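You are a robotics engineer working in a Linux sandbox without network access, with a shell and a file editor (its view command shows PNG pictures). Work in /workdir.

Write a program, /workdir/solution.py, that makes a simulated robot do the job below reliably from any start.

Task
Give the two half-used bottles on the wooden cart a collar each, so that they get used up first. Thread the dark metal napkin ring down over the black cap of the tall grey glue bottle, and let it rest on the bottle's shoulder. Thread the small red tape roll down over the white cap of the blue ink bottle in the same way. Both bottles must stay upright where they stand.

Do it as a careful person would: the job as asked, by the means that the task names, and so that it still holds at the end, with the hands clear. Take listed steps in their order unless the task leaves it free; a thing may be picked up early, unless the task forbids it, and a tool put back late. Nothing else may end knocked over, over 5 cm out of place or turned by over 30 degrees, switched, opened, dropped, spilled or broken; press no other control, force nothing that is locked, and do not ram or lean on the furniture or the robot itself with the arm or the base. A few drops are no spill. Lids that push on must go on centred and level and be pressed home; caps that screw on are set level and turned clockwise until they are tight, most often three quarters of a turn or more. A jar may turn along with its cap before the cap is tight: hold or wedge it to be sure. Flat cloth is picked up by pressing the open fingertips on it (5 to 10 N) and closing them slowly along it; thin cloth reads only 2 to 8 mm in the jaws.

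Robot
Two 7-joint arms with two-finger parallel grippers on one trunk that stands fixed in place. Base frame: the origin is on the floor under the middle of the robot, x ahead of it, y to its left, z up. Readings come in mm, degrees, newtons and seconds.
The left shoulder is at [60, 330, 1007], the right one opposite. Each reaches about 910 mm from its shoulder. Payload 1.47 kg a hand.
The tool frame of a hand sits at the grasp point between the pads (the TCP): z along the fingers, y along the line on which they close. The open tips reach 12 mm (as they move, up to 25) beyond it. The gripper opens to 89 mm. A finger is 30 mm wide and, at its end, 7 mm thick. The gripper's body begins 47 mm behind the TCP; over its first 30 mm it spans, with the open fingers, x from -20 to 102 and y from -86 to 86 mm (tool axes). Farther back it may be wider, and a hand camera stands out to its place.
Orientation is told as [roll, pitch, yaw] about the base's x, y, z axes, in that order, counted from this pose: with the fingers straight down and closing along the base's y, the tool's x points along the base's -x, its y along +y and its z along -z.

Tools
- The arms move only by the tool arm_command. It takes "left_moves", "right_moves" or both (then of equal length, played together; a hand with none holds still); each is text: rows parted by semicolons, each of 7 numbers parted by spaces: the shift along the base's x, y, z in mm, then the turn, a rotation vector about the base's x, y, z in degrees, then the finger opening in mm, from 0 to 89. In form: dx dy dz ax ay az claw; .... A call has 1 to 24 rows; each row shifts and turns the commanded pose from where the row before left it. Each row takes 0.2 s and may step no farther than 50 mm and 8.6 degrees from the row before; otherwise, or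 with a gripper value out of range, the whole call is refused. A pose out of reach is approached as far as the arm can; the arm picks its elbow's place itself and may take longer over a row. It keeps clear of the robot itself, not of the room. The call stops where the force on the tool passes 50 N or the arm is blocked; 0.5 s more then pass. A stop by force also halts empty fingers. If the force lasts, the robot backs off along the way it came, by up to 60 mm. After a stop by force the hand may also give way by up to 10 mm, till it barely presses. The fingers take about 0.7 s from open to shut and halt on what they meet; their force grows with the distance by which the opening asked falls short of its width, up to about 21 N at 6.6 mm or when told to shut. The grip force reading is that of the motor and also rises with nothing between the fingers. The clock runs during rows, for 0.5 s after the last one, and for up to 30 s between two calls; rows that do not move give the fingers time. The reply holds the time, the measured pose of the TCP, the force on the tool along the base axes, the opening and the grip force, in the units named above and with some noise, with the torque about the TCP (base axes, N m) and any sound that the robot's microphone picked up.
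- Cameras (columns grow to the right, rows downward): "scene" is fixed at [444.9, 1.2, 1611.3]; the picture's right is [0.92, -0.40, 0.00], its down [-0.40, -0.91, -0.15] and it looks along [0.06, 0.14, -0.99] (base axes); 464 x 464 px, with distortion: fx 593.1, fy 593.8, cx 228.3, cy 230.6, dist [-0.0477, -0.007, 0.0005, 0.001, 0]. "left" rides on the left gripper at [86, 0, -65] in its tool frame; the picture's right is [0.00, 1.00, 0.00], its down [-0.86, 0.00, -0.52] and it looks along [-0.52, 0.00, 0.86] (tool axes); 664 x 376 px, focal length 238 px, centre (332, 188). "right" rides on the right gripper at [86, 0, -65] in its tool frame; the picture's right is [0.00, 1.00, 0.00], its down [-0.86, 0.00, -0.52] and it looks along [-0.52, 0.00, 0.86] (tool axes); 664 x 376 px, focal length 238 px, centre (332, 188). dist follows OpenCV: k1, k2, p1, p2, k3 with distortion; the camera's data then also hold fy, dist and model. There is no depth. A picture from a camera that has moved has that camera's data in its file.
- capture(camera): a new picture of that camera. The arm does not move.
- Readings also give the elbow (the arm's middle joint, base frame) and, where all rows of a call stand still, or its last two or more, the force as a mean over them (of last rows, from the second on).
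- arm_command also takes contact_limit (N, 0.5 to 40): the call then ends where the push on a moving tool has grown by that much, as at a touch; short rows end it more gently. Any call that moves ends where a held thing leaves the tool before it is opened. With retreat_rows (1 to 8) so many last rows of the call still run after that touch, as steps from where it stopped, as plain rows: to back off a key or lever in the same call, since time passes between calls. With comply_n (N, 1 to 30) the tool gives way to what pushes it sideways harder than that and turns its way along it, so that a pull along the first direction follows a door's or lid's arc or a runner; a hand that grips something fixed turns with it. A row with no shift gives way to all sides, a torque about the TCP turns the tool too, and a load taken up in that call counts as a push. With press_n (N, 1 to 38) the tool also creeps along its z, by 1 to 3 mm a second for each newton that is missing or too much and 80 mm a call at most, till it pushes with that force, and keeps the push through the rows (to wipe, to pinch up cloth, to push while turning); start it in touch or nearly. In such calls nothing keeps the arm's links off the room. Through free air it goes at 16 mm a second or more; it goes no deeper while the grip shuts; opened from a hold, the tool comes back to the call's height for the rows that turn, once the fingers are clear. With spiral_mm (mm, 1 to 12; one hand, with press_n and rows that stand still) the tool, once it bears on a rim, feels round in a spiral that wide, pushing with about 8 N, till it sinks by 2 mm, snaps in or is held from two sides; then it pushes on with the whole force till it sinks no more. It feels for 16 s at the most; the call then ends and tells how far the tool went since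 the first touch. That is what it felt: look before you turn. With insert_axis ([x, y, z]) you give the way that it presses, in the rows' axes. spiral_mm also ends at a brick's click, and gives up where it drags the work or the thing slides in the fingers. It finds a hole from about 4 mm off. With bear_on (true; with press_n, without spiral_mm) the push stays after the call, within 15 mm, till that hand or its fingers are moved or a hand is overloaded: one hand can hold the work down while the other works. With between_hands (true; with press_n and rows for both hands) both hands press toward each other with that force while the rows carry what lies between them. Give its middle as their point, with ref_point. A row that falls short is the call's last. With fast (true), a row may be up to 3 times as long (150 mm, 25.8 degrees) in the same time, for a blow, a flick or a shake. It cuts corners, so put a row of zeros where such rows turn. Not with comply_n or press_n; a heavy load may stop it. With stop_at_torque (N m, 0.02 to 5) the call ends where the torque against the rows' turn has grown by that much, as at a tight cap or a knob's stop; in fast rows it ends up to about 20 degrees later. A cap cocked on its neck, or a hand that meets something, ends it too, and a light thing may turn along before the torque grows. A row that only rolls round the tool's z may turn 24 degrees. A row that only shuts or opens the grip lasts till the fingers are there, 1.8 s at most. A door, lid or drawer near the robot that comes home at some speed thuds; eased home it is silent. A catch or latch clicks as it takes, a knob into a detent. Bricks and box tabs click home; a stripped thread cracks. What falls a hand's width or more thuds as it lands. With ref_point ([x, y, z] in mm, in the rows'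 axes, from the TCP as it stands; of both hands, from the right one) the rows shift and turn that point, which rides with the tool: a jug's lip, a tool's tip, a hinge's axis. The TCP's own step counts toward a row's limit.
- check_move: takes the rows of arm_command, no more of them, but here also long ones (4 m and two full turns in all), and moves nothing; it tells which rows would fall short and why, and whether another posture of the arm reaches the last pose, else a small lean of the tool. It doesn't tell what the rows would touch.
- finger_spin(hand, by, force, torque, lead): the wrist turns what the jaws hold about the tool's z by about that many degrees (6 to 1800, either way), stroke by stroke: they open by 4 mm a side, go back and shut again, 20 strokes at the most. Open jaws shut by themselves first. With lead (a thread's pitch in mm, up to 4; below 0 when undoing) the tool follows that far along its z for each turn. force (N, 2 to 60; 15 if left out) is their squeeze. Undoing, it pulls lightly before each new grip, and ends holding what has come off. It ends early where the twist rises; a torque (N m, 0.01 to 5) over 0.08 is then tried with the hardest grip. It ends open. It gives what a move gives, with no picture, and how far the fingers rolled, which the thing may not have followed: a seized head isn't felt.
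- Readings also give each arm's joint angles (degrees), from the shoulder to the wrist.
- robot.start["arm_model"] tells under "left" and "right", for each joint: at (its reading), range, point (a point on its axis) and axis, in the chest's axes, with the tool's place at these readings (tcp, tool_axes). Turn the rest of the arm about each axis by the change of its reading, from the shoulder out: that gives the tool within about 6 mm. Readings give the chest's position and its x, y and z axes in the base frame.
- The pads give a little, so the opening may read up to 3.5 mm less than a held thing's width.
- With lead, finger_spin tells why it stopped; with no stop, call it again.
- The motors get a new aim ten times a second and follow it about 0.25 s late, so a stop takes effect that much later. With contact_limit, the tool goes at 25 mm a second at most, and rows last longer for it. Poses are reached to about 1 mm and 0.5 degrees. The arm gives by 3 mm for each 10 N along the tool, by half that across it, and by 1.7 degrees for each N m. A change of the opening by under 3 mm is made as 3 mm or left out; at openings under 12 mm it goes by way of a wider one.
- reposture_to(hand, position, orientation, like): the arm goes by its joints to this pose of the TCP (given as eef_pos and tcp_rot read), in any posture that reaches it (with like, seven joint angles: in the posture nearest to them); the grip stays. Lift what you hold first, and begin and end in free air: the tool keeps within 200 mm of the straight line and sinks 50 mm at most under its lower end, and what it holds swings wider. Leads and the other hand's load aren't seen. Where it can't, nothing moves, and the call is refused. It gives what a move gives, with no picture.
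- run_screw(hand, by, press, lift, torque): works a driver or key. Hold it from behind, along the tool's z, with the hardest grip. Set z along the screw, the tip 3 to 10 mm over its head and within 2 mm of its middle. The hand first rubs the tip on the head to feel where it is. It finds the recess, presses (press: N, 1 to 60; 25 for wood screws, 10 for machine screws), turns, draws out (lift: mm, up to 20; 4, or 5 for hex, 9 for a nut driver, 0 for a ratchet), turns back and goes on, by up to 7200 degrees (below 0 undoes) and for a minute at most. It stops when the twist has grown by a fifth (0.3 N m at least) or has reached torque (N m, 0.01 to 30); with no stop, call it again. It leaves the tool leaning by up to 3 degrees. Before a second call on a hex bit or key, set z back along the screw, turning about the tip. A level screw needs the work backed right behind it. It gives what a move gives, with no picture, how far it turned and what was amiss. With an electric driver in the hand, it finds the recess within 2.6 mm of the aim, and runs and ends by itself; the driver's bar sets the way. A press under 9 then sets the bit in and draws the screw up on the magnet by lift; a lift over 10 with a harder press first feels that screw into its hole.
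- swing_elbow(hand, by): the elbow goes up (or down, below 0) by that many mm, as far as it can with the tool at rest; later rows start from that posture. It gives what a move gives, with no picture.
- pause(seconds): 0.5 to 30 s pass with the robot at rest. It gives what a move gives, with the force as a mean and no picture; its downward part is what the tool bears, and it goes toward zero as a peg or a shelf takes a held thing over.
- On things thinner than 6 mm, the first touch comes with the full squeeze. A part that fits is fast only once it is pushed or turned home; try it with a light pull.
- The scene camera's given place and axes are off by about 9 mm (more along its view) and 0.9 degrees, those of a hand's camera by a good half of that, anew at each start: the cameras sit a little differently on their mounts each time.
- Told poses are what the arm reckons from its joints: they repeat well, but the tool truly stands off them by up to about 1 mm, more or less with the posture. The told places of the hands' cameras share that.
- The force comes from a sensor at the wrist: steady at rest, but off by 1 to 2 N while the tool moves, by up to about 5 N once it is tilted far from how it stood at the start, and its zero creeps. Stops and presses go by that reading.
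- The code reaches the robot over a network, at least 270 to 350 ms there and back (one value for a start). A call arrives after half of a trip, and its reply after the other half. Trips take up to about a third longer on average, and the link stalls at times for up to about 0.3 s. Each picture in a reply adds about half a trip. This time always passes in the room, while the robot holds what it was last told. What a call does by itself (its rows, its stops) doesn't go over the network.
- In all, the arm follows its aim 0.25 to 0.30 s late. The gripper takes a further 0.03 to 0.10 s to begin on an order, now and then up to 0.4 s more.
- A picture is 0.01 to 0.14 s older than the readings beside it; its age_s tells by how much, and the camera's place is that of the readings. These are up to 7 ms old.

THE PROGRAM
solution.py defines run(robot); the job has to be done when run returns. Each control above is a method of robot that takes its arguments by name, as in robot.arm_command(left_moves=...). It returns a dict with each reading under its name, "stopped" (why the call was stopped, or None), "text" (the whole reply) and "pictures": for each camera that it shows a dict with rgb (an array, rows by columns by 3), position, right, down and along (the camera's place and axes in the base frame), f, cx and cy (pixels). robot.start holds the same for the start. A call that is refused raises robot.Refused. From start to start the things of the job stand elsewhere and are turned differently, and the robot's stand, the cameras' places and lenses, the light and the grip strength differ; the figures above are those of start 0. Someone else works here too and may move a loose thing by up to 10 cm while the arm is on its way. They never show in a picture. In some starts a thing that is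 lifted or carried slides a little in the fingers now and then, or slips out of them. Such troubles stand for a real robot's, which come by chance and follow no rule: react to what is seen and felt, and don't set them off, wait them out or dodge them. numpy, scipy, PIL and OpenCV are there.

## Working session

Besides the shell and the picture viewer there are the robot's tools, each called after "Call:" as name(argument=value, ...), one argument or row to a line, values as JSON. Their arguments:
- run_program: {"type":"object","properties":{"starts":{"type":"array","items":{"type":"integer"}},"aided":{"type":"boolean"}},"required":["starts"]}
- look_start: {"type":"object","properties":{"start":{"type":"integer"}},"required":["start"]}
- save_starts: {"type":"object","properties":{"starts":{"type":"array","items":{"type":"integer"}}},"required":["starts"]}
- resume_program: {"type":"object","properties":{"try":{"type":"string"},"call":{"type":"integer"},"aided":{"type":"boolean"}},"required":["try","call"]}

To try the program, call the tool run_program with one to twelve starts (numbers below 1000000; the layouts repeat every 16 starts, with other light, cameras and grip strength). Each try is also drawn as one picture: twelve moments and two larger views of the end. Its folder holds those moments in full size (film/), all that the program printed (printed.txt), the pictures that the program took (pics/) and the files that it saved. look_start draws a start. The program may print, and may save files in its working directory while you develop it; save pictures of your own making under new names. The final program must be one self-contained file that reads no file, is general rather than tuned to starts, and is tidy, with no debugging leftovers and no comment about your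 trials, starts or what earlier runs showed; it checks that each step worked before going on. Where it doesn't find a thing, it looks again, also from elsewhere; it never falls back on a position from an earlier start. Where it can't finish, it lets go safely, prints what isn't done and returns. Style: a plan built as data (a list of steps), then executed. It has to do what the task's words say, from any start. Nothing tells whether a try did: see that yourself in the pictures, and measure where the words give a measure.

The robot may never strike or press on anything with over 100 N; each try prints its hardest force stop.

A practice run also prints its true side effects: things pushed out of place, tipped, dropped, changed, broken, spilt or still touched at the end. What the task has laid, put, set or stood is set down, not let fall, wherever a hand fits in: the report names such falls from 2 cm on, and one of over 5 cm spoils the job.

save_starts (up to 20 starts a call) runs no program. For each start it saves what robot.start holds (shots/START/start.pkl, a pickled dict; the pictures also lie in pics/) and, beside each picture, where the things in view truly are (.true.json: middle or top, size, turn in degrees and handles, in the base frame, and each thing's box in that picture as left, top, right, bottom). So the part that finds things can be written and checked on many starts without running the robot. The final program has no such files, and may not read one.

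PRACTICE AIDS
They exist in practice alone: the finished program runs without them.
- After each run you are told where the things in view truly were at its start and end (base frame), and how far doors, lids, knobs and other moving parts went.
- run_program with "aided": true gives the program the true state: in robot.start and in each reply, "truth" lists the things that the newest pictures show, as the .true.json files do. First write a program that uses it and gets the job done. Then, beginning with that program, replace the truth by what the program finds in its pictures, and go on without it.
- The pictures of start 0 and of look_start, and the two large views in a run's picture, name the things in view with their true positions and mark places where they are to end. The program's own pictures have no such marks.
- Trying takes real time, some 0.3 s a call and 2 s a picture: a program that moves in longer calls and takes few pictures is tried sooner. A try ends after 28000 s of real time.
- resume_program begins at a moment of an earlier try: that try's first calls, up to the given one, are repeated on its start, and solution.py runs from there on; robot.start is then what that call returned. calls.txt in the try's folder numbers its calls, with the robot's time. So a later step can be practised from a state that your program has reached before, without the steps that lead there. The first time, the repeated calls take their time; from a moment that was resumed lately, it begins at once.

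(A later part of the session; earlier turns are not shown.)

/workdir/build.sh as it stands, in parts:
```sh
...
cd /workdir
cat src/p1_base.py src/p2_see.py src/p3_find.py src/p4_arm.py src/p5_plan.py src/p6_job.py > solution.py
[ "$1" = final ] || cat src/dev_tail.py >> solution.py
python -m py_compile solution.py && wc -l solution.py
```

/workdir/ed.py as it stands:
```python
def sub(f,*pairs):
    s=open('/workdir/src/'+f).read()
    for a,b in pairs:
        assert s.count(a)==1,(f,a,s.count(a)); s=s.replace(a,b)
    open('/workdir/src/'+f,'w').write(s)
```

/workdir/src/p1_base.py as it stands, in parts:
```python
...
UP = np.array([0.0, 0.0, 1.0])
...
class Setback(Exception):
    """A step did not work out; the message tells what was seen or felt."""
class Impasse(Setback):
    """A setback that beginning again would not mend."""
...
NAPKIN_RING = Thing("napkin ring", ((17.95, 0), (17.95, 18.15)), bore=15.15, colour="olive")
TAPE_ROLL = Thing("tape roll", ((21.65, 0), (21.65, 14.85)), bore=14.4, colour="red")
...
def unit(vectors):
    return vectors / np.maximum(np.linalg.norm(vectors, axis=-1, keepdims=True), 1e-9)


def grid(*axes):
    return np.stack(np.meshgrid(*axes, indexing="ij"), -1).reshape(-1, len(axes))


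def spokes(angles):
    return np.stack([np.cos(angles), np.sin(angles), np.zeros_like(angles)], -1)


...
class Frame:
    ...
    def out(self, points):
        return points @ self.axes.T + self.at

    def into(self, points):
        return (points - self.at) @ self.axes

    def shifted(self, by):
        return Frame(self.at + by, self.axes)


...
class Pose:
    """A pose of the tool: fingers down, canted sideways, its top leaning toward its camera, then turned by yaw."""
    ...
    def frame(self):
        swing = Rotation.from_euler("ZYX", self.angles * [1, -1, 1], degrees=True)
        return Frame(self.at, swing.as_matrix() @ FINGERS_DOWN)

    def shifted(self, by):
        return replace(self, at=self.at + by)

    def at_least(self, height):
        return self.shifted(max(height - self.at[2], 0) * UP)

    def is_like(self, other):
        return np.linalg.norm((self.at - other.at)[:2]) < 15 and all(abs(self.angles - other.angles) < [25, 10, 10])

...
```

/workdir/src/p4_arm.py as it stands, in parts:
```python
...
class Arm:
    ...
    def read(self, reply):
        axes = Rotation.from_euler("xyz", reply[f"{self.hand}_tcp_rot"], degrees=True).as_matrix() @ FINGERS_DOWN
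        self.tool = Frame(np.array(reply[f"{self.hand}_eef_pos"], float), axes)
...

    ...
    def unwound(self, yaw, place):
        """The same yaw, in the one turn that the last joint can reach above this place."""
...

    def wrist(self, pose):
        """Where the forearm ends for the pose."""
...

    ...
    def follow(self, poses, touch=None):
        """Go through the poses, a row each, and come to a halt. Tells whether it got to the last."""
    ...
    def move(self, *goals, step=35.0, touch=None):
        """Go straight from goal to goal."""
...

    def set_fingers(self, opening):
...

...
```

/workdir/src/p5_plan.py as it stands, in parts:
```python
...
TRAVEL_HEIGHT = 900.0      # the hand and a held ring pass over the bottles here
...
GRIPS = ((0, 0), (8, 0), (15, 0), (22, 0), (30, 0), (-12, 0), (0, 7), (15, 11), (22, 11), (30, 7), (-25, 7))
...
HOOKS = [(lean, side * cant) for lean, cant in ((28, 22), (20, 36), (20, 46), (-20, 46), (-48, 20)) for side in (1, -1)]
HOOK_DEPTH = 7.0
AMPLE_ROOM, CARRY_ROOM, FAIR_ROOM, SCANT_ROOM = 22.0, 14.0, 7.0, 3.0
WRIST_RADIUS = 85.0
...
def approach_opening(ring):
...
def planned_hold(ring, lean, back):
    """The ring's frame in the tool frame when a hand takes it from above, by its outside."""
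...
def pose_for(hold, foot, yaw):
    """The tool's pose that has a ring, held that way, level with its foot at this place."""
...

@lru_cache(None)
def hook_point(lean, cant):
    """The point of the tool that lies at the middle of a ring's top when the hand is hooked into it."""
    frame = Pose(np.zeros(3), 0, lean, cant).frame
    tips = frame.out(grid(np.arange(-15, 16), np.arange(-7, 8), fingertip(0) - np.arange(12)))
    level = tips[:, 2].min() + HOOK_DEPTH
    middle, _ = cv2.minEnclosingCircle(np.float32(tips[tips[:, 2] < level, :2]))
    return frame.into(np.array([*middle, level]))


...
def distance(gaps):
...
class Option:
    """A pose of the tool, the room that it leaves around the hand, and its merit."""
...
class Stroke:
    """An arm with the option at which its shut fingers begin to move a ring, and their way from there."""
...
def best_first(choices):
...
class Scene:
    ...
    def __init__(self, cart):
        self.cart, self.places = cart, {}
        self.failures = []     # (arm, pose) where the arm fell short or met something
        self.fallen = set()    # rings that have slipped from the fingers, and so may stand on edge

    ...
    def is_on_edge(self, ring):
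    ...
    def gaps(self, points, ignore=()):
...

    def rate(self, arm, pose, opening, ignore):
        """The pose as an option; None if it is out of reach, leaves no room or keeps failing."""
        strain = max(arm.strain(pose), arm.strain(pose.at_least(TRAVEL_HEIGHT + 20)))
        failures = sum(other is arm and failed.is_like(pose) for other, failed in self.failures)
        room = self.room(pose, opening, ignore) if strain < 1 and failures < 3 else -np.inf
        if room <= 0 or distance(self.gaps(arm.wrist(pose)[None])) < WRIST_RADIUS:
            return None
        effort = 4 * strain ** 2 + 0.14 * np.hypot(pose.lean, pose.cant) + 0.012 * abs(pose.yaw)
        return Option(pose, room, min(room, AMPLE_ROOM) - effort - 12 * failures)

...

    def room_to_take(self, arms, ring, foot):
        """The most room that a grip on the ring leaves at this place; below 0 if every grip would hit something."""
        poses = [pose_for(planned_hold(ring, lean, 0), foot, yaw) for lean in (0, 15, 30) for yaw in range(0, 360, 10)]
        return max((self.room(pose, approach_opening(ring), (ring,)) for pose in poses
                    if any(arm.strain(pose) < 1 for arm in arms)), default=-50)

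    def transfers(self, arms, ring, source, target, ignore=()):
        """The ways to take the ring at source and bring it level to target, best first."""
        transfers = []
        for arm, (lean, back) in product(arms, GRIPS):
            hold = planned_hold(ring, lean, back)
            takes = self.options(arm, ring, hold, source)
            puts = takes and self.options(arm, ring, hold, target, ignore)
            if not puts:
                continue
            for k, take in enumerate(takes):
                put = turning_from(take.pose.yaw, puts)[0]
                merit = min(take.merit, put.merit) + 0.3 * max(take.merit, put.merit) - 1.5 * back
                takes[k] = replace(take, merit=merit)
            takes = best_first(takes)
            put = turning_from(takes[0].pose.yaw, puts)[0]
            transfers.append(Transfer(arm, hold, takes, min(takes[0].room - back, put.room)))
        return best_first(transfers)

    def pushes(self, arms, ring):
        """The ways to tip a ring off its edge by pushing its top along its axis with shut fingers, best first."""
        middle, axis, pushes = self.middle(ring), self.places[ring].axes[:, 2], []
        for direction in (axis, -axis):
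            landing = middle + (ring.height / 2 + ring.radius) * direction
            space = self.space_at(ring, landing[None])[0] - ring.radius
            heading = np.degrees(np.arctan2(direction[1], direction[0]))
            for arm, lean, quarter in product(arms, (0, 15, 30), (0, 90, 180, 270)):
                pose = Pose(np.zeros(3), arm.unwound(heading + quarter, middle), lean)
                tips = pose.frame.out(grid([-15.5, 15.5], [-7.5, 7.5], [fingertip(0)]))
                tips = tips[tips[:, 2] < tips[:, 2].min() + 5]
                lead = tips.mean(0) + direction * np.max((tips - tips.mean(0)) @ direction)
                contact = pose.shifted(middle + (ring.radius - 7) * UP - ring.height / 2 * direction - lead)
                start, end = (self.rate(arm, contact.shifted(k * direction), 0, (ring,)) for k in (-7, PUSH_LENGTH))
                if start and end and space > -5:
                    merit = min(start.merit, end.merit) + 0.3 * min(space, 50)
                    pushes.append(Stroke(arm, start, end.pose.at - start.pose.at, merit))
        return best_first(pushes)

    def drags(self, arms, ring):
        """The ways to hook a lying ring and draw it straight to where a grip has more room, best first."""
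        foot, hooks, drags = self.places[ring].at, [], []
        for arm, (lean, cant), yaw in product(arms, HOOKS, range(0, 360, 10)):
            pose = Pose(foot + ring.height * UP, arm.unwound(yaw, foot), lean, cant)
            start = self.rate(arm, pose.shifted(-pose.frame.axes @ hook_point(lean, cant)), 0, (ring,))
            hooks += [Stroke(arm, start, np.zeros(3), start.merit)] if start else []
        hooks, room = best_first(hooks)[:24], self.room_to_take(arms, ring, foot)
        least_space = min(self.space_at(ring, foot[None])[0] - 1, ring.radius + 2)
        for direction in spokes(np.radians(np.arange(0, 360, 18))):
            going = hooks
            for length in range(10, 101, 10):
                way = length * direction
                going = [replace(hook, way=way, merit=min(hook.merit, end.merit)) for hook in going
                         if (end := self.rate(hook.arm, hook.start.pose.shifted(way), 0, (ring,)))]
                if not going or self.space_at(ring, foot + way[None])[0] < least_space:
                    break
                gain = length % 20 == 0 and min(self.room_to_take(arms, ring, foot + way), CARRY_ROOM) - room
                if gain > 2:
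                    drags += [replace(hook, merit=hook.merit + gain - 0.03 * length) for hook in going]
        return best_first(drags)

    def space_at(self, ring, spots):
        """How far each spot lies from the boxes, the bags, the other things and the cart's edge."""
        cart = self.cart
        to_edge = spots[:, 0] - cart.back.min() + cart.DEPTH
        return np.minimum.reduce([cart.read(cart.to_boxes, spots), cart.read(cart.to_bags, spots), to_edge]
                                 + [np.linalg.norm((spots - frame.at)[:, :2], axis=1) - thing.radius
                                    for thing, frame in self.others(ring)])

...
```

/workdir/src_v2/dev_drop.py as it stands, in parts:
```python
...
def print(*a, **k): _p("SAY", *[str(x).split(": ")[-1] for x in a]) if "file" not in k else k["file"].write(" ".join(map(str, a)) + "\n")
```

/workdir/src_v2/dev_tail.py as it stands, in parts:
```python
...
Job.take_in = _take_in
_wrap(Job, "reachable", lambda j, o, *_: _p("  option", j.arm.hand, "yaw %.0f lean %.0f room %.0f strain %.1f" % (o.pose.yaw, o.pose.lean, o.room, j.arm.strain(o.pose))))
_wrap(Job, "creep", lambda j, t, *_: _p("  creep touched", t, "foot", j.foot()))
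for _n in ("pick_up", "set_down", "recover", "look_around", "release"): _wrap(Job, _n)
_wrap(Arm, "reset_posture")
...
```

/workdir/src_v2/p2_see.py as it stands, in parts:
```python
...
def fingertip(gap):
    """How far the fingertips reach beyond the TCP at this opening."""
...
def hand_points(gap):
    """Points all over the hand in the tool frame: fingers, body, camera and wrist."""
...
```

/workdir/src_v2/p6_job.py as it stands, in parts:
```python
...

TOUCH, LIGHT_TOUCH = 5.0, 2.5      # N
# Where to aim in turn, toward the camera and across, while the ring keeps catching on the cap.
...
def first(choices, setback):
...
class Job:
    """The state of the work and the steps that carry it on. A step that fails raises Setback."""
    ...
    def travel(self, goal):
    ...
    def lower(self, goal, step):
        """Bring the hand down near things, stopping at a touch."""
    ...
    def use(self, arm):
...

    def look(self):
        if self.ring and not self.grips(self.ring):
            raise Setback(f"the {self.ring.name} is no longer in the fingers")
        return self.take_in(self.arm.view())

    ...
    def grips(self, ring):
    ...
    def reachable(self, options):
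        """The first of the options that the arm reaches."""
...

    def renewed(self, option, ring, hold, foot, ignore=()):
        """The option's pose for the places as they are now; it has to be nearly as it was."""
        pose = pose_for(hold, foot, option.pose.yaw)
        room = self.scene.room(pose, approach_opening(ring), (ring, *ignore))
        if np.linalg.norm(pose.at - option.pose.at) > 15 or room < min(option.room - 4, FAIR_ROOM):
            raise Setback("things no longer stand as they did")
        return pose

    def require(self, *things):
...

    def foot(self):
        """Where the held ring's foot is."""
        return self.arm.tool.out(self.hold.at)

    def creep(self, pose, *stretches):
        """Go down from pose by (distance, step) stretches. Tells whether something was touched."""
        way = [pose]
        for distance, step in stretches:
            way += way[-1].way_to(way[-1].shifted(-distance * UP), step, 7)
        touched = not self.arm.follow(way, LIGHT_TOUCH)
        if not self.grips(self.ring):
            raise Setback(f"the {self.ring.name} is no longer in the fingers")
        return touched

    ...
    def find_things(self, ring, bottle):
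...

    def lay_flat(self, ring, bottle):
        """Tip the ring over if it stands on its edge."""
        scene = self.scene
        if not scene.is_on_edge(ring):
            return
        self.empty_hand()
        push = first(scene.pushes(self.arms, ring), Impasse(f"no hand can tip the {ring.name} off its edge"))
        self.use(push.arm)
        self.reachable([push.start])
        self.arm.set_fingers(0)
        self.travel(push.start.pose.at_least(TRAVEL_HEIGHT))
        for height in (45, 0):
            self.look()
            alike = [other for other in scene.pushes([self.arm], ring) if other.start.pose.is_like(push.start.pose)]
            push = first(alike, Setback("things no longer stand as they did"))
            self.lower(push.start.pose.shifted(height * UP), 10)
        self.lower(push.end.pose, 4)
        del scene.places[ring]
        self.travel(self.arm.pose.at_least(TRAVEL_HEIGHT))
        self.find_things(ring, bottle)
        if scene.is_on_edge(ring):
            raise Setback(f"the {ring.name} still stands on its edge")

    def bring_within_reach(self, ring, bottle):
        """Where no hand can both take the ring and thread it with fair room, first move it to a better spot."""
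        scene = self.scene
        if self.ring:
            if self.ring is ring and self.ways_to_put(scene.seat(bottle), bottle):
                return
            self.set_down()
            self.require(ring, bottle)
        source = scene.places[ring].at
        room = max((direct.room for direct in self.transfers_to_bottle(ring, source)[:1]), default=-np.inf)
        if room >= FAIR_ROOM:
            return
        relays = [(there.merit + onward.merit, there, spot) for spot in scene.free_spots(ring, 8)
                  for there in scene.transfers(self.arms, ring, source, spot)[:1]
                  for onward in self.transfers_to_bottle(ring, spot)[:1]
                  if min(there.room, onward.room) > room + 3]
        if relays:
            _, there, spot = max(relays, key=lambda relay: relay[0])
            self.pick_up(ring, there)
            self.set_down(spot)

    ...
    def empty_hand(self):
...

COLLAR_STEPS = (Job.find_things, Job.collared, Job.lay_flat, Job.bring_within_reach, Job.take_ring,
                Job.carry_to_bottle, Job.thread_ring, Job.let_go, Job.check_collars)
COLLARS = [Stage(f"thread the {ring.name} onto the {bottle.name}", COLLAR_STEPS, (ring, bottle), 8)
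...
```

```bash
cd /workdir && cat > /tmp/e4.py <<'EOF'
import sys,re; sys.path.insert(0,'/workdir')
from ed import sub
s=open('/workdir/src/p5_plan.py').read()
a=s.index('    def drags(self'); b=s.index('    def space_at(')
s=s[:a]+'''    def drags(self, arms, ring):
        """The ways to hook a lying ring and draw it straight to where a grip has more room, best first."""
        foot, hooks, drags = self.places[ring].at, [], []
        room = self.room_to_take(arms, ring, foot)
        for arm, (lean, cant), yaw in product(arms, HOOKS, range(0, 360, 10)):
            pose = Pose(foot + ring.height * UP, arm.unwound(yaw, foot), lean, cant)
            start = self.rate(arm, pose.shifted(-pose.frame.axes @ hook_point(lean, cant)), 0, (ring,))
            if start and start.room > room:
                hooks.append(Stroke(arm, start, np.zeros(3), start.merit))
        least_space = min(self.space_at(ring, foot[None])[0] - 1, ring.radius + 2)
        for direction in spokes(np.radians(np.arange(0, 360, 18))):
            going = best_first(hooks)[:24]
            for length in range(10, 101, 10):
                way = length * direction
                ends = [self.rate(hook.arm, hook.start.pose.shifted(way), 0, (ring,)) for hook in going]
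                going = [replace(hook, way=way, merit=min(hook.merit, end.merit))
                         for hook, end in zip(going, ends) if end and end.room > room]
                if not going or self.space_at(ring, foot + way[None])[0] < least_space:
                    break
                if length % 20 == 0:
                    gain = min(self.room_to_take(arms, ring, foot + way), CARRY_ROOM) - room
                    drags += [replace(hook, merit=hook.merit + gain - 0.03 * length) for hook in going if gain > 2]
        return best_first(drags)

'''+s[b:]
a=s.index('    def room_to_take(self'); b=s.index('    def transfers(')
s=s[:a]+'''    def room_to_take(self, arms, ring, foot):
        """The most room that a grip on the ring leaves at this place; below 0 if each would hit something."""
        holds = [planned_hold(ring, lean, back) for lean, back in GRIPS if not back]
        return max((self.room(pose, approach_opening(ring), (ring,)) for arm, hold in product(arms, holds)
                    for pose in poses_for(arm, hold, foot) if self.admits(arm, pose)), default=-50)

'''+s[b:]
a=s.index('    def rate(self'); b=s.index('    def room_to_take(')
s=s[:a]+'''    def setbacks(self, arm, pose):
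        return sum(other is arm and failed.is_like(pose) for other, failed in self.failures)

    def admits(self, arm, pose):
        """Whether the pose is in reach, also from above, with the wrist clear, and does not keep failing."""
        return (arm.strain(pose) < 1 and arm.strain(pose.at_least(TRAVEL_HEIGHT + 20)) < 1
                and distance(self.gaps(arm.wrist(pose)[None])) > WRIST_RADIUS and self.setbacks(arm, pose) < 3)

    def rate(self, arm, pose, opening, ignore):
        """The pose as an option, or None if it will not do."""
        room = self.room(pose, opening, ignore)
        if room <= 0 or not self.admits(arm, pose):
            return None
        strain = max(arm.strain(pose), arm.strain(pose.at_least(TRAVEL_HEIGHT + 20)))
        effort = 4 * strain ** 2 + 0.14 * np.hypot(pose.lean, pose.cant) + 0.012 * abs(pose.yaw)
        return Option(pose, room, min(room, AMPLE_ROOM) - effort - 12 * self.setbacks(arm, pose))

    def options(self, arm, ring, hold, foot, ignore=()):
        """The ways to have the ring's foot at this place."""
        rated = (self.rate(arm, pose, approach_opening(ring), (ring, *ignore)) for pose in poses_for(arm, hold, foot))
        return list(filter(None, rated))

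'''+s[b:]
open('/workdir/src/p5_plan.py','w').write(s)
sub('p5_plan.py',('''@lru_cache(None)
def hook_point''','''def poses_for(arm, hold, foot):
    return [pose_for(hold, foot, arm.unwound(yaw, foot)) for yaw in range(0, 360, 10)]


@lru_cache(None)
def hook_point'''),('22.0, 14.0, 7.0, 3.0','22.0, 14.0, 7.0, 4.0'),
("self.fallen = set()    # rings that have slipped from the fingers, and so may stand on edge","self.fallen = set()    # rings that have slipped or been shoved, and so may stand on edge"))
s=open('/workdir/src/p6_job.py').read()
a=s.index('    def lay_flat(self'); b=s.index('    def bring_within_reach(')
s=s[:a]+'''    def lay_flat(self, ring, bottle):
        """Tip the ring over if it stands on its edge."""
        if self.scene.is_on_edge(ring):
            self.empty_hand()
            pushes = self.scene.pushes(self.arms, ring)
            if not pushes:
                raise Impasse(f"no hand can tip the {ring.name} off its edge")
            self.shove(ring, pushes)
            self.find_things(ring, bottle)
            if self.scene.is_on_edge(ring):
                raise Setback(f"the {ring.name} still stands on its edge")

    def drag_clear(self, ring, bottle):
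        """Where the ring lies too near to other things for a grip, hook it and draw it out."""
        scene = self.scene
        for _ in range(3):
            if self.ring or scene.room_to_take(self.arms, ring, scene.places[ring].at) >= SCANT_ROOM:
                return
            drags = scene.drags(self.arms, ring)
            if not drags:
                return
            self.shove(ring, drags)
            self.find_things(ring, bottle)
            self.lay_flat(ring, bottle)

'''+s[b:]
open('/workdir/src/p6_job.py','w').write(s)
sub('p6_job.py',
('''    def renewed(self, option, ring, hold, foot, ignore=()):
        """The option's pose for the places as they are now; it has to be nearly as it was."""
        pose = pose_for(hold, foot, option.pose.yaw)
        room = self.scene.room(pose, approach_opening(ring), (ring, *ignore))
        if np.linalg.norm(pose.at - option.pose.at) > 15 or room < min(option.room - 4, FAIR_ROOM):
            raise Setback("things no longer stand as they did")
        return pose
''','''    def checked(self, pose, option, opening, ignore):
        """The pose that takes the option's place after a new look; it has to be nearly as that was."""
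        room = self.scene.room(pose, opening, ignore)
        if np.linalg.norm(pose.at - option.pose.at) > 15 or room < min(option.room - 4, FAIR_ROOM):
            raise Setback("things no longer stand as they did")
        return pose

    def renewed(self, option, ring, hold, foot, ignore=()):
        return self.checked(pose_for(hold, foot, option.pose.yaw), option, approach_opening(ring), (ring, *ignore))
'''),
('''    def foot(self):''','''    def shove(self, ring, strokes):
        """Move a ring with the shut fingers, by the best of the strokes that its arm can make."""
        self.use(strokes[0].arm)
        arm, scene, known, middle = self.arm, self.scene, list(self.scene.places), self.scene.middle(ring)
        start = self.reachable(list(dict.fromkeys(stroke.start for stroke in strokes if stroke.arm is arm)))
        way = next(stroke.way for stroke in strokes if stroke.start is start)
        arm.set_fingers(0)
        self.travel(start.pose.at_least(TRAVEL_HEIGHT))
        for height in (40, 0):
            self.look()
            self.require(*known)
            pose = self.checked(start.pose.shifted((scene.middle(ring) - middle) * [1, 1, 0]), start, 0, (ring,))
            self.lower(pose.shifted(height * UP), 12 if height else 4)
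        del scene.places[ring]
        scene.fallen.add(ring)
        self.lower(pose.shifted(way), 4)
        arm.move(arm.pose.shifted(15 * UP - 2 * unit(way)), step=4)
        arm.move(arm.pose.at_least(TRAVEL_HEIGHT), step=20)

    def foot(self):'''),
('''COLLAR_STEPS = (Job.find_things, Job.collared, Job.lay_flat, Job.bring_within_reach, Job.take_ring,
                Job.carry_to_bottle, Job.thread_ring, Job.let_go, Job.check_collars)''',
'''COLLAR_STEPS = (Job.find_things, Job.collared, Job.lay_flat, Job.drag_clear, Job.bring_within_reach, Job.take_ring,
                Job.carry_to_bottle, Job.thread_ring, Job.let_go, Job.check_collars)'''))
sub('dev_tail.py',('"yaw %.0f lean %.0f room %.0f strain %.1f" % (o.pose.yaw, o.pose.lean, o.room, j.arm.strain(o.pose))','"yaw %.0f lean %.0f room %.0f strain %.1f cant %.0f" % (o.pose.yaw, o.pose.lean, o.room, j.arm.strain(o.pose), o.pose.cant)'),
('("pick_up", "set_down",','("pick_up", "shove", "set_down",'))
EOF
python /tmp/e4.py && ./build.sh && cat src/dev_edge.py src/dev_drop.py; sed -n 1,45p runs/014_start1119/calls.txt | cut -c1-150 | tail -25; grep -n "SAY" -B6 -A6 runs/014_start1118/trace.txt | cut -c1-200 | head -40
```

```text
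1514 solution.py

# ---- on-edge experiment
_rng = np.random.default_rng(int(_tm.time()))
def _stand(j, ring, bottle):
    if ring is TAPE_ROLL or j.ring: return
    j.find_things(ring, bottle); sc = j.scene; src = sc.places[ring].at; best = []
    hold = planned_hold(ring, 30, 0)
    cells = sc.cart.cells[(np.abs(sc.cart.cells[:, 1]) < 130)]; cells = cells[sc.space_at(ring, cells) > 32]
    for arm in j.arms:
        takes = best_first(sc.options(arm, ring, hold, src))
        if not takes: continue
        for spot in cells[_rng.choice(len(cells), 30)]:
            for yaw in range(30, 150, 15):
                p = Pose(np.zeros(3), arm.side * yaw, -50); c = (p.frame @ hold).out(ring.height / 2 * UP)
                p = p.shifted(spot + (ring.radius + 4.5) * UP - c)
                pts = p.frame.out(hand_points(approach_opening(ring)))
                if max(arm.strain(p), arm.strain(p.at_least(900))) < .5 and sc.room(p, approach_opening(ring), (ring,)) > 10 and pts[:, 2].min() > 731.5: best.append((arm, takes, p))
    if not best: _p("no edge pose"); return
    arm, takes, p = best[_rng.integers(len(best))]
    j.pick_up(ring, Transfer(arm, hold, takes, 10))
    j.travel(Pose(p.at * [1, 1, 0] + 900 * UP, p.yaw, 0)); arm.move(p.at_least(900), step=20); arm.move(p, step=12)
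    arm.set_fingers(approach_opening(ring)); arm.move(p.at_least(900), step=12); arm.move(Pose(arm.pose.at, p.yaw, 0))
    sc.fallen.add(ring); j.ring = None
    _p("EDGE", [(t["name"][:4], t["centre"], t["yaw"], t["tilt"]) for t in arm.robot.capture(camera="scene").get("truth", []) if t["name"][-4:] == ring.name[-4:]])
    arm.set_fingers(2 * ring.radius - 8)
    for pose in j.lookouts(): j.travel(pose); j.look()
PLAN[2:6] = [Stage("edge", (_stand,), PLAN[2].things, 2), PLAN[2]]
def print(*a, **k): _p("SAY", *[str(x).split(": ", 1)[-1] for x in a]) if "file" not in k else k["file"].write(" ".join(map(str, a)) + "\n")

# ---- drop experiment
_rng = np.random.default_rng(int(_tm.time())); _N = {}; _travel = Job.travel
def _drop_travel(j, goal):
    arm = j.arm
    if j.ring and _N.get(j.ring, 0) < 5 and np.linalg.norm((goal.at - arm.pose.at)[:2]) > 20:
        _N[j.ring] = _N.get(j.ring, 0) + 1
        way = j.scene.route(arm, goal); way = [p for a, b in zip([arm.pose] + way, way) for p in a.way_to(b, 22, 7)]
        k = _rng.integers(1, len(way) + 1); arm.follow(way[:max(k - 3, 1)]); part = way[max(k - 3, 0):k + 1]
        rows = arm.rows(part)[arm.hand + "_moves"].split(";"); rows[-2:] = [r.rsplit(" ", 1)[0] + " 60" for r in rows[-2:]]
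        arm.read(arm.robot.arm_command(**{arm.hand + "_moves": ";".join(rows)})); arm.pose = part[-1]; arm.commanded = arm.tool
        r = arm.robot.pause(seconds=2); _p("DROP", j.ring.name, "at", part[-1].at[:2].round(), [(t["name"][:4], t["centre"], t["size"]) for t in arm.robot.capture(camera="scene").get("truth", []) if t["name"][-4:] == j.ring.name[-4:]])
        raise Setback("dropped")
    _travel(j, goal)
Job.travel = _drop_travel
PLAN[3:5] = [Stage(s.aim, s.steps, s.things, 16) for s in PLAN[3:5]]
def print(*a, **k): _p("SAY", *[str(x).split(": ")[-1] for x in a]) if "file" not in k else k["file"].write(" ".join(map(str, a)) + "\n")
21 45.7 s arm_command
22 48.8 s arm_command
23 49.1 s capture
24 54.8 s arm_command
25 55.2 s capture
26 58.9 s arm_command
27 61.4 s check_move
28 63.2 s arm_command
29 69.0 s arm_command
30 72.7 s arm_command
31 73.0 s capture
32 78.7 s arm_command
33 79.0 s capture
34 82.6 s arm_command
35 82.9 s capture
36 85.5 s arm_command
37 85.8 s capture
38 88.0 s arm_command
39 88.2 s capture
40 89.3 s check_move
41 93.1 s arm_command
42 93.5 s capture
43 95.7 s arm_command
44 96.0 s capture
45 100.8 s arm_command
30- #27 r 57.4 [669.0, -24.3, 758.2] [-0.2, -15.1, 0.1] gap 34.8 F [0.0, 0.2, 0.0] M [-0.04, 0.01, -0.01]  
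31-  look 10 glue?[740.19 -95.61 730.49] ink ?[711.63 188.84 730.49] tape[622.73  56.24 730.37] hold [ 5.26 -0.03 27.26] lean 15.1 sup 0.78 foot [671.02 -24.42 730.51]
32- #29 r 59.8 [669.1, -23.7, 772.4] [-0.2, -15.1, 0.1] gap 34.8 F [0.2, 0.5, -0.2] M [-0.07, 0.03, -0.04]  
33-  look 11 glue?[740.19 -95.61 730.49] ink ?[711.63 188.84 730.49] tape[622.64  56.3  730.66] hold [ 5.3  -0.05 27.21] lean 15.1 sup 0.80 foot [671.07 -23.84 744.75]
34-  option right yaw 0 lean 15 room 57 strain 0.2
35- #32 r 64.0 [724.5, -81.1, 895.9] [0.1, -14.8, 0.1] gap 27.6 F [0.0, 0.2, 0.2] M [-0.05, 0.01, -0.02] stopped in row 10 (right hand): the held thing left the tool; the commanded pose is now the mea
36:SAY Setback stopped in row 10 (right hand): the held thing left the tool; the commanded pose is now the measured one
37-recover
38- #33 r 65.7 [724.4, -81.0, 896.0] [0.1, -14.8, 0.1] gap 27.6 F [0.0, 0.5, 0.2] M [-0.08, 0.01, -0.03]  
39- #34 r 66.9 [724.2, -81.3, 900.0] [0.1, -14.8, 0.1] gap 27.6 F [-0.2, 0.2, 0.0] M [-0.04, -0.03, -0.02]  
40-look_around 
41-  look 12 glue[740.93 -96.33 730.26] ink ?[711.63 188.84 730.49] tape?[622.64  56.3  730.66] napk[787.06 -56.12 730.11]
42:SAY Impasse no hand can take the napkin ring to the glue bottle
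43-recover
44-pick_up tape roll 
45- #36 r 73.3 [379.8, -329.9, 1050.2] [0.1, 0.1, -24.8] gap 27.6 F [0.3, 0.2, -0.2] M [-0.04, 0.03, -0.02]  
46-  option left yaw 10 lean -0 room 79 strain 0.0
47- #38 l 75.7 [380.4, 329.7, 1049.7] [0.2, 0.1, 24.7] gap 56.8 F [0.3, 0.1, 0.1] M [-0.01, 0.05, 0.0]  
48- #39 l 78.9 [623.5, 55.4, 899.8] [0.0, 0.1, 9.9] gap 56.8 F [0.4, 0.5, 0.0] M [-0.07, 0.06, 0.0]  
--
64-  creep touched True foot [711.79 189.45 803.02]
65-release
66- #55 l 113.3 [710.5, 189.0, 828.5] [0.2, 0.8, 9.9] gap 57.2 F [0.3, 0.1, 0.2] M [-0.02, 0.03, 0.0]  
67- #56 l 116.2 [709.5, 189.3, 873.1] [-0.1, 1.5, 9.9] gap 57.2 F [0.5, 0.4, 0.0] M [-0.05, 0.06, 0.0]  
68-look_around 
69-  look 20 glue?[738.74 -95.15 730.18] ink [710.6  189.47 730.06] tape[710.45 188.89 804.44] napk[786.09 -55.29 729.23]
70:SAY Impasse no hand can take the napkin ring to the glue bottle
71-recover
72- #58 l 119.9 [710.3, 189.1, 899.6] [-0.1, 1.5, 9.9] gap 57.2 F [-0.1, 0.0, 0.2] M [-0.01, -0.02, -0.01]  
73- #59 l 123.0 [379.7, 330.3, 1049.8] [-0.2, -0.1, 24.8] gap 57.2 F [0.3, 0.2, 0.2] M [-0.03, 0.05, -0.01]  
74-cpu 16
```

```bash
cd /workdir && tail -n2 runs/014_start1118/calls.txt runs/014_start1119/calls.txt
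```

```text
==> runs/014_start1118/calls.txt <==
58 119.9 s arm_command
59 123.0 s arm_command

==> runs/014_start1119/calls.txt <==
49 109.3 s arm_command
50 112.6 s arm_command
```

Call:
resume_program(
  try="014_start1118",
  call=59,
)

```text
start 1118: the program ran to its end; ended at 214 s after 40 calls; force stops 0; side effects: ring tipped; ring was dropped, not set down; picture: runs/015_start1118/film.png
truly, at the start (base frame, mm): napkin ring middle [671.0, -24.0, 739.0], turned -141.0 degrees; glue bottle middle [741.0, -96.0, 792.0], turned -26.0 degrees; paper tape roll middle [622.0, 57.0, 737.0], turned -65.0 degrees; ink bottle middle [711.0, 190.0, 777.0], turned 134.0 degrees
truly, at the end (base frame, mm): napkin ring middle [749.0, -23.0, 747.0], turned -91.0 degrees; glue bottle middle [741.0, -96.0, 792.0], turned -26.0 degrees; paper tape roll middle [711.0, 189.0, 812.0], turned -57.0 degrees; ink bottle middle [711.0, 190.0, 777.0], turned 134.0 degrees; flat gift bag middle [674.0, -322.0, 754.0], turned -84.0 degrees; flat gift bag middle [670.0, -322.0, 747.0], turned -95.0 degrees; flat gift bag middle [671.0, -317.0, 740.0], turned -92.0 degrees; flat gift bag middle [672.0, -321.0, 733.0], turned -84.0 degrees
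truly, parts that move: cart pull out tray slides from 0 (shut) to 260 (open) mm: 0 at the start, 0 to 0 on the way, 0 at the end
thread the napkin ring onto the glue bottle: Setback: stopped in row 8 (right hand): the force on the tool changed by as much as was asked; the commanded pose now lies on the row's line, as far along as the tool got
thread the napkin ring onto the glue bottle: Impasse: no hand can tip the napkin ring off its edge
thread the napkin ring onto the glue bottle: Impasse: no hand can tip the napkin ring off its edge
NOT DONE: thread the napkin ring onto the glue bottle
```

```bash
cd /workdir && sed -n '18,70p' runs/015_start1118/trace.txt | cut -c1-230; ls runs/015_start1118/pics | tail -20
```

```text
  look 6 glue[737.82 -95.31 729.82] ink [709.89 189.54 729.95] tape[710.68 189.65 802.99] napk[785.2  -55.48 729.68]
  look 6 glue[739.52 -95.99 730.16] ink [710.18 189.4  729.93] tape[711.2  190.08 801.93] napk?[785.2  -55.48 729.68]
shove napkin ring 
 #18 l 161.5 [379.3, 330.4, 1049.8] [0.0, -0.3, 25.0] gap 88.8 F [0.0, -0.1, 0.2] M [0.0, 0.01, 0.0]  
  option right yaw -100 lean 20 room 11 strain 0.3 cant 46
 #20 r 164.1 [380.1, -330.3, 1051.0] [0.0, 0.1, -25.1] gap 0.0 F [0.4, 0.1, -0.5] M [-0.02, 0.07, -0.01]  
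 #21 r 168.8 [772.6, -53.1, 900.1] [45.8, -20.1, -99.8] gap 0.0 F [0.6, 0.3, -0.4] M [-0.07, 0.02, -0.08]  
  look 7 glue[741.26 -94.77 730.58] ink ?[710.18 189.4  729.93] tape?[711.2  190.08 801.93] napk[786.74 -54.87 730.93]
 #23 r 174.3 [773.9, -52.6, 807.2] [45.8, -20.2, -99.8] gap 0.0 F [0.4, 0.3, 0.1] M [-0.07, 0.05, -0.09]  
  look 8 glue[741.26 -94.77 730.58] ink ?[710.18 189.4  729.93] tape?[711.2  190.08 801.93] napk[787.14 -55.79 730.36]
 #25 r 178.2 [774.5, -52.6, 767.2] [46.3, -20.2, -100.0] gap 0.0 F [0.4, 0.3, -0.3] M [-0.09, 0.0, -0.07]  
 #26 r 180.6 [759.4, -32.6, 768.8] [46.3, -20.1, -100.0] gap 0.0 F [0.2, 0.4, 2.2] M [-0.1, 0.0, -0.09] stopped in row 8 (right hand): the force on the tool changed by as much as was asked; the commanded pose now lies on the row's
SAY Setback stopped in row 8 (right hand): the force on the tool changed by as much as was asked; the commanded pose now l
recover
 #27 r 183.5 [759.6, -34.6, 898.8] [45.8, -19.6, -99.8] gap 0.0 F [0.5, 0.2, -0.3] M [-0.08, 0.02, -0.08]  
look_around 
  look 9 glue[741.01 -95.01 730.62] ink ?[710.18 189.4  729.93] tape?[711.2  190.08 801.93] napk[779.14 -39.79 731.03]
shove napkin ring 
  option right yaw -100 lean 20 room 25 strain 0.4 cant 46
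 #30 r 188.7 [759.6, -34.5, 898.9] [45.8, -19.6, -99.9] gap 0.0 F [0.6, 0.1, -0.3] M [-0.07, 0.02, -0.06]  
 #31 r 189.9 [766.9, -38.4, 898.9] [45.7, -19.7, -100.1] gap 0.0 F [0.3, 0.1, -0.4] M [-0.08, -0.03, -0.06]  
  look 10 glue[741.03 -94.97 730.57] ink ?[710.18 189.4  729.93] tape?[711.2  190.08 801.93] napk[779.25 -39.85 730.82]
 #33 r 195.7 [767.1, -37.2, 807.4] [45.8, -19.7, -100.0] gap 0.0 F [0.5, 0.4, -0.2] M [-0.1, 0.01, -0.1]  
  look 11 glue[741.03 -94.97 730.57] ink ?[710.18 189.4  729.93] tape?[711.2  190.08 801.93] napk[779.81 -40.05 730.1 ]
 #35 r 200.0 [768.1, -37.5, 768.3] [45.8, -20.2, -100.0] gap 0.0 F [0.5, 0.2, -0.2] M [-0.07, 0.01, -0.07]  
 #36 r 204.0 [711.0, -19.0, 768.4] [45.9, -20.0, -100.1] gap 0.0 F [0.5, 0.2, -0.4] M [-0.09, -0.01, -0.06]  
 #37 r 205.9 [712.5, -20.0, 783.0] [45.9, -20.1, -100.1] gap 0.0 F [0.3, 0.2, -0.6] M [-0.09, -0.04, -0.08]  
 #38 r 208.3 [712.6, -20.1, 900.0] [46.0, -20.0, -100.1] gap 0.0 F [0.5, 0.3, -0.3] M [-0.08, 0.0, -0.08]  
look_around 
  look 12 glue[740.25 -94.6  730.74] ink ?[710.18 189.4  729.93] tape?[711.2  190.08 801.93] napk|[740.45 -23.55 747.18]
SAY Impasse no hand can tip the napkin ring off its edge
recover
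SAY Impasse no hand can tip the napkin ring off its edge
recover
 #40 r 214.2 [379.4, -331.3, 1049.0] [0.1, 0.0, -25.1] gap 0.0 F [0.4, 0.4, -0.6] M [-0.06, 0.06, -0.02]  
cpu 8
087_right.json
087_right.png
092_left.json
092_left.png
094_left.json
094_left.png
096_left.json
096_left.png
103_right.json
103_right.png
106_right.json
106_right.png
111_right.json
111_right.png
115_right.json
115_right.png
118_right.json
118_right.png
124_right.json
124_right.png
```

View /workdir/runs/015_start1118/film.png

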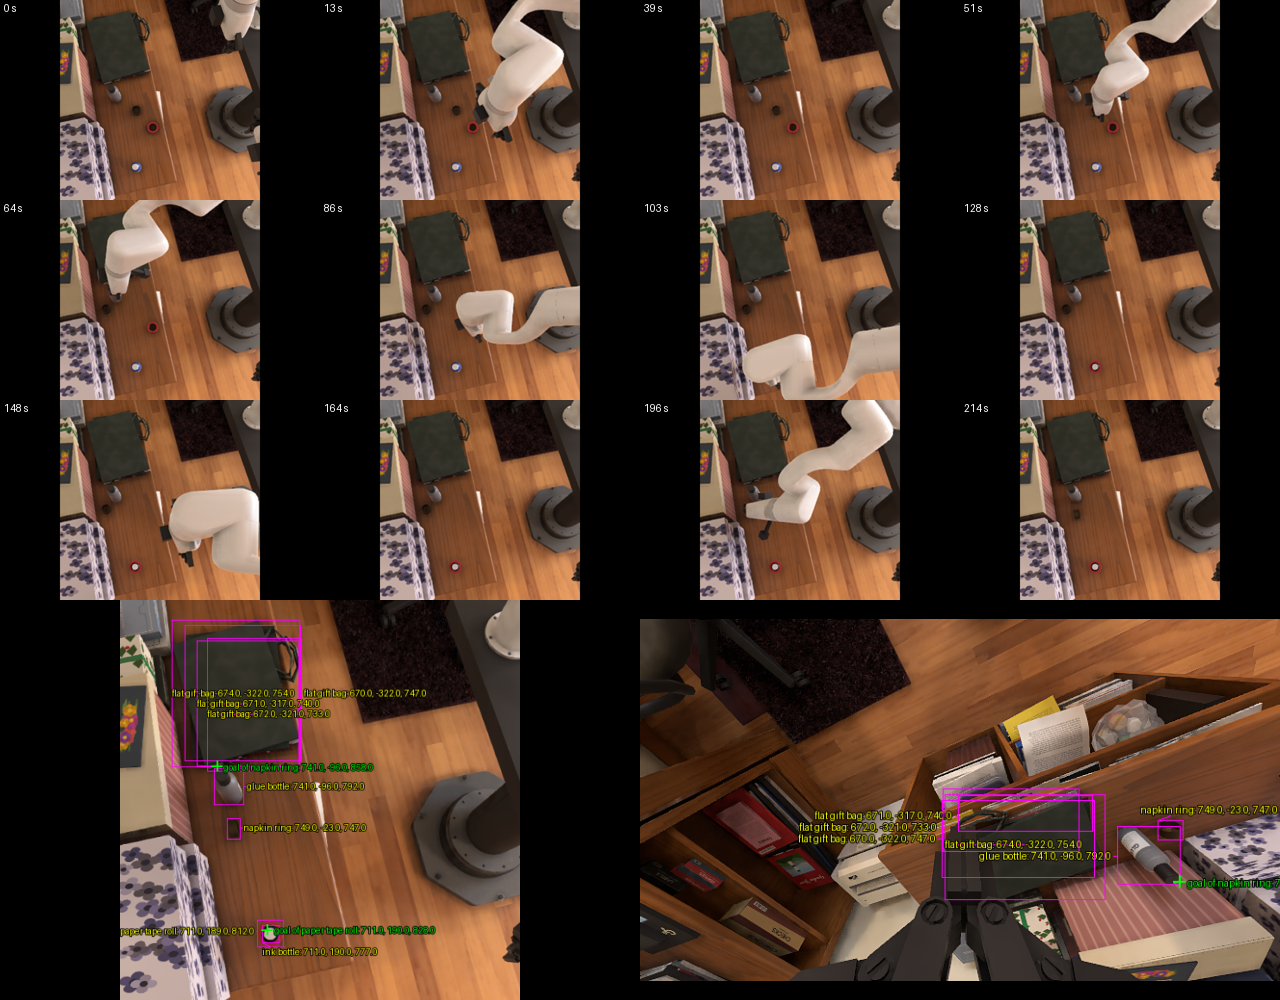

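```bash
cd /workdir && cat > /tmp/e5.py <<'EOF'
import sys,re; sys.path.insert(0,'/workdir')
from ed import sub
sub('p5_plan.py',
('HOOK_DEPTH = 7.0\n',''),
('''def hook_point(lean, cant):
    """The point of the tool that lies at the middle of a ring's top when the hand is hooked into it."""
    frame = Pose(np.zeros(3), 0, lean, cant).frame
    tips = frame.out(grid(np.arange(-15, 16), np.arange(-7, 8), fingertip(0) - np.arange(12)))
    level = tips[:, 2].min() + HOOK_DEPTH
    middle, _ = cv2.minEnclosingCircle(np.float32(tips[tips[:, 2] < level, :2]))
    return frame.into(np.array([*middle, level]))
''','''def hook_point(ring, lean, cant):
    """The point of the tool that lies at the middle of a ring's top when the shut fingertips are seated in its hole."""
    frame = Pose(np.zeros(3), 0, lean, cant).frame
    tips = frame.out(grid(np.arange(-15, 16), np.arange(-7, 8), fingertip(0) - np.arange(25)))
    for level in tips[:, 2].min() + np.arange(ring.height, 1, -0.5):
        middle, radius = cv2.minEnclosingCircle(np.float32(tips[tips[:, 2] < level, :2]))
        if radius < ring.bore:
            return frame.into(np.array([*middle, level]))
'''),
('hook_point(lean, cant)), 0','hook_point(ring, lean, cant)), 0'),
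('''            for arm, lean, quarter in product(arms, (0, 15, 30), (0, 90, 180, 270)):
                pose = Pose(np.zeros(3), arm.unwound(heading + quarter, middle), lean)
''','''            for arm, quarter, lean, cant in product(arms, (0, 90, 180, 270), (0, 15, 30), (0, 15, -15, 30, -30)):
                pose = Pose(np.zeros(3), arm.unwound(heading + quarter, middle), lean, cant)
'''))
s=open('/workdir/src/p6_job.py').read()
a=s.index('    def shove(self'); b=s.index('    def foot(')
s=s[:a]+'''    def shove(self, ring, strokes):
        """Move a ring with the shut fingers, by the best of the strokes that its arm can make.

        The fingertips are seated in a lying ring's hole by touch: they then also hold it down, so that it slides.
        """
        self.use(strokes[0].arm)
        arm, scene, known, middle = self.arm, self.scene, list(self.scene.places), self.scene.middle(ring)
        start = self.reachable(list(dict.fromkeys(stroke.start for stroke in strokes if stroke.arm is arm)))
        way, lying = next(stroke.way for stroke in strokes if stroke.start is start), not scene.is_on_edge(ring)
        arm.set_fingers(0)
        self.travel(start.pose.at_least(TRAVEL_HEIGHT))
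        for height in (40, 6 if lying else 0):
            self.look()
            self.require(*known)
            pose = self.checked(start.pose.shifted((scene.middle(ring) - middle) * [1, 1, 0]), start, 0, (ring,))
            self.lower(pose.shifted(height * UP), 12 if height > 10 else 5)
        if lying and not self.creep(arm.pose, (12, 1)):
            raise Setback(f"the fingertips did not meet the {ring.name}")
        del scene.places[ring]
        scene.fallen.add(ring)
        arm.move(arm.pose.shifted(way), step=4, touch=FIRM_TOUCH if lying else TOUCH)
        arm.move(arm.pose.shifted(15 * UP), step=4)
        arm.move(arm.pose.at_least(TRAVEL_HEIGHT), step=20)

'''+s[b:]
open('/workdir/src/p6_job.py','w').write(s)
sub('p6_job.py',('TOUCH, LIGHT_TOUCH = 5.0, 2.5      # N','LIGHT_TOUCH, TOUCH, FIRM_TOUCH = 2.5, 5.0, 14.0      # N'),
('''        touched = not self.arm.follow(way, LIGHT_TOUCH)
        if not self.grips(self.ring):
            raise Setback(f"the {self.ring.name} is no longer in the fingers")
''','''        touched = not self.arm.follow(way, LIGHT_TOUCH)
        self.check_grip()
'''),
('''    def look(self):
        if self.ring and not self.grips(self.ring):
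            raise Setback(f"the {self.ring.name} is no longer in the fingers")
''','''    def check_grip(self):
        if self.ring and not self.grips(self.ring):
            raise Setback(f"the {self.ring.name} is no longer in the fingers")

    def look(self):
        self.check_grip()
'''))
sub('dev_tail.py',('"foot", j.foot()))\nfor','"foot", j.foot() if j.ring else j.arm.tool.at))\nfor'))
EOF
python /tmp/e5.py && ./build.sh && python - <<'EOF'
from lib import *
for ring in (NAPKIN_RING,TAPE_ROLL):
  for l,c in HOOKS[::2]:
    f=Pose(np.zeros(3),0,l,c).frame; h=hook_point(ring,l,c); hp=f.out(hand_points(0))
    print(ring.name,l,c,h,'depth %.1f'%(f.out(h)[2]-hp[hand_points(0)[:,2]>-20][:,2].min()),'body low %.1f'%(hp[hand_points(0)[:,2]<-40][:,2].min()-f.out(h)[2]+ring.height))
EOF
```

```text
1521 solution.py
napkin ring 28 22 [ 3.69 -2.23 18.78] depth 12.1 body low 21.6
napkin ring 20 36 [ 3.7  -2.16 21.82] depth 9.1 body low 30.3
napkin ring 20 46 [ 3.8  -3.73 20.61] depth 9.2 body low 20.9
napkin ring -20 46 [-3.8  -3.73 20.61] depth 9.2 body low 21.0
napkin ring -48 20 [-6.58 -2.16 14.6 ] depth 14.1 body low 28.8
tape roll 28 22 [ 4.28 -2.1  19.48] depth 11.3 body low 19.1
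tape roll 20 36 [ 4.09 -1.88 22.24] depth 8.8 body low 27.3
tape roll 20 46 [ 4.24 -3.48 21.09] depth 8.9 body low 17.9
tape roll -20 46 [-4.24 -3.48 21.09] depth 8.9 body low 18.0
tape roll -48 20 [-7.13 -2.39 15.14] depth 13.3 body low 26.3
```

Call:
resume_program(
  try="014_start1118",
  call=59,
)

```text
start 1118: the program ran to its end; ended at 234 s after 55 calls; force stops 0; side effects: ring tipped; ring was dropped, not set down; picture: runs/016_start1118/film.png
truly, at the start (base frame, mm): napkin ring middle [671.0, -24.0, 739.0], turned -141.0 degrees; glue bottle middle [741.0, -96.0, 792.0], turned -26.0 degrees; paper tape roll middle [622.0, 57.0, 737.0], turned -65.0 degrees; ink bottle middle [711.0, 190.0, 777.0], turned 134.0 degrees
truly, at the end (base frame, mm): napkin ring middle [741.0, -96.0, 836.0], turned -87.0 degrees; glue bottle middle [741.0, -96.0, 792.0], turned -26.0 degrees; paper tape roll middle [711.0, 189.0, 812.0], turned -57.0 degrees; ink bottle middle [711.0, 190.0, 777.0], turned 134.0 degrees; flat gift bag middle [674.0, -322.0, 754.0], turned -84.0 degrees; flat gift bag middle [670.0, -322.0, 747.0], turned -95.0 degrees; flat gift bag middle [671.0, -317.0, 740.0], turned -92.0 degrees; flat gift bag middle [672.0, -321.0, 733.0], turned -84.0 degrees
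truly, parts that move: cart pull out tray slides from 0 (shut) to 260 (open) mm: 0 at the start, 0 to 0 on the way, 0 at the end
```

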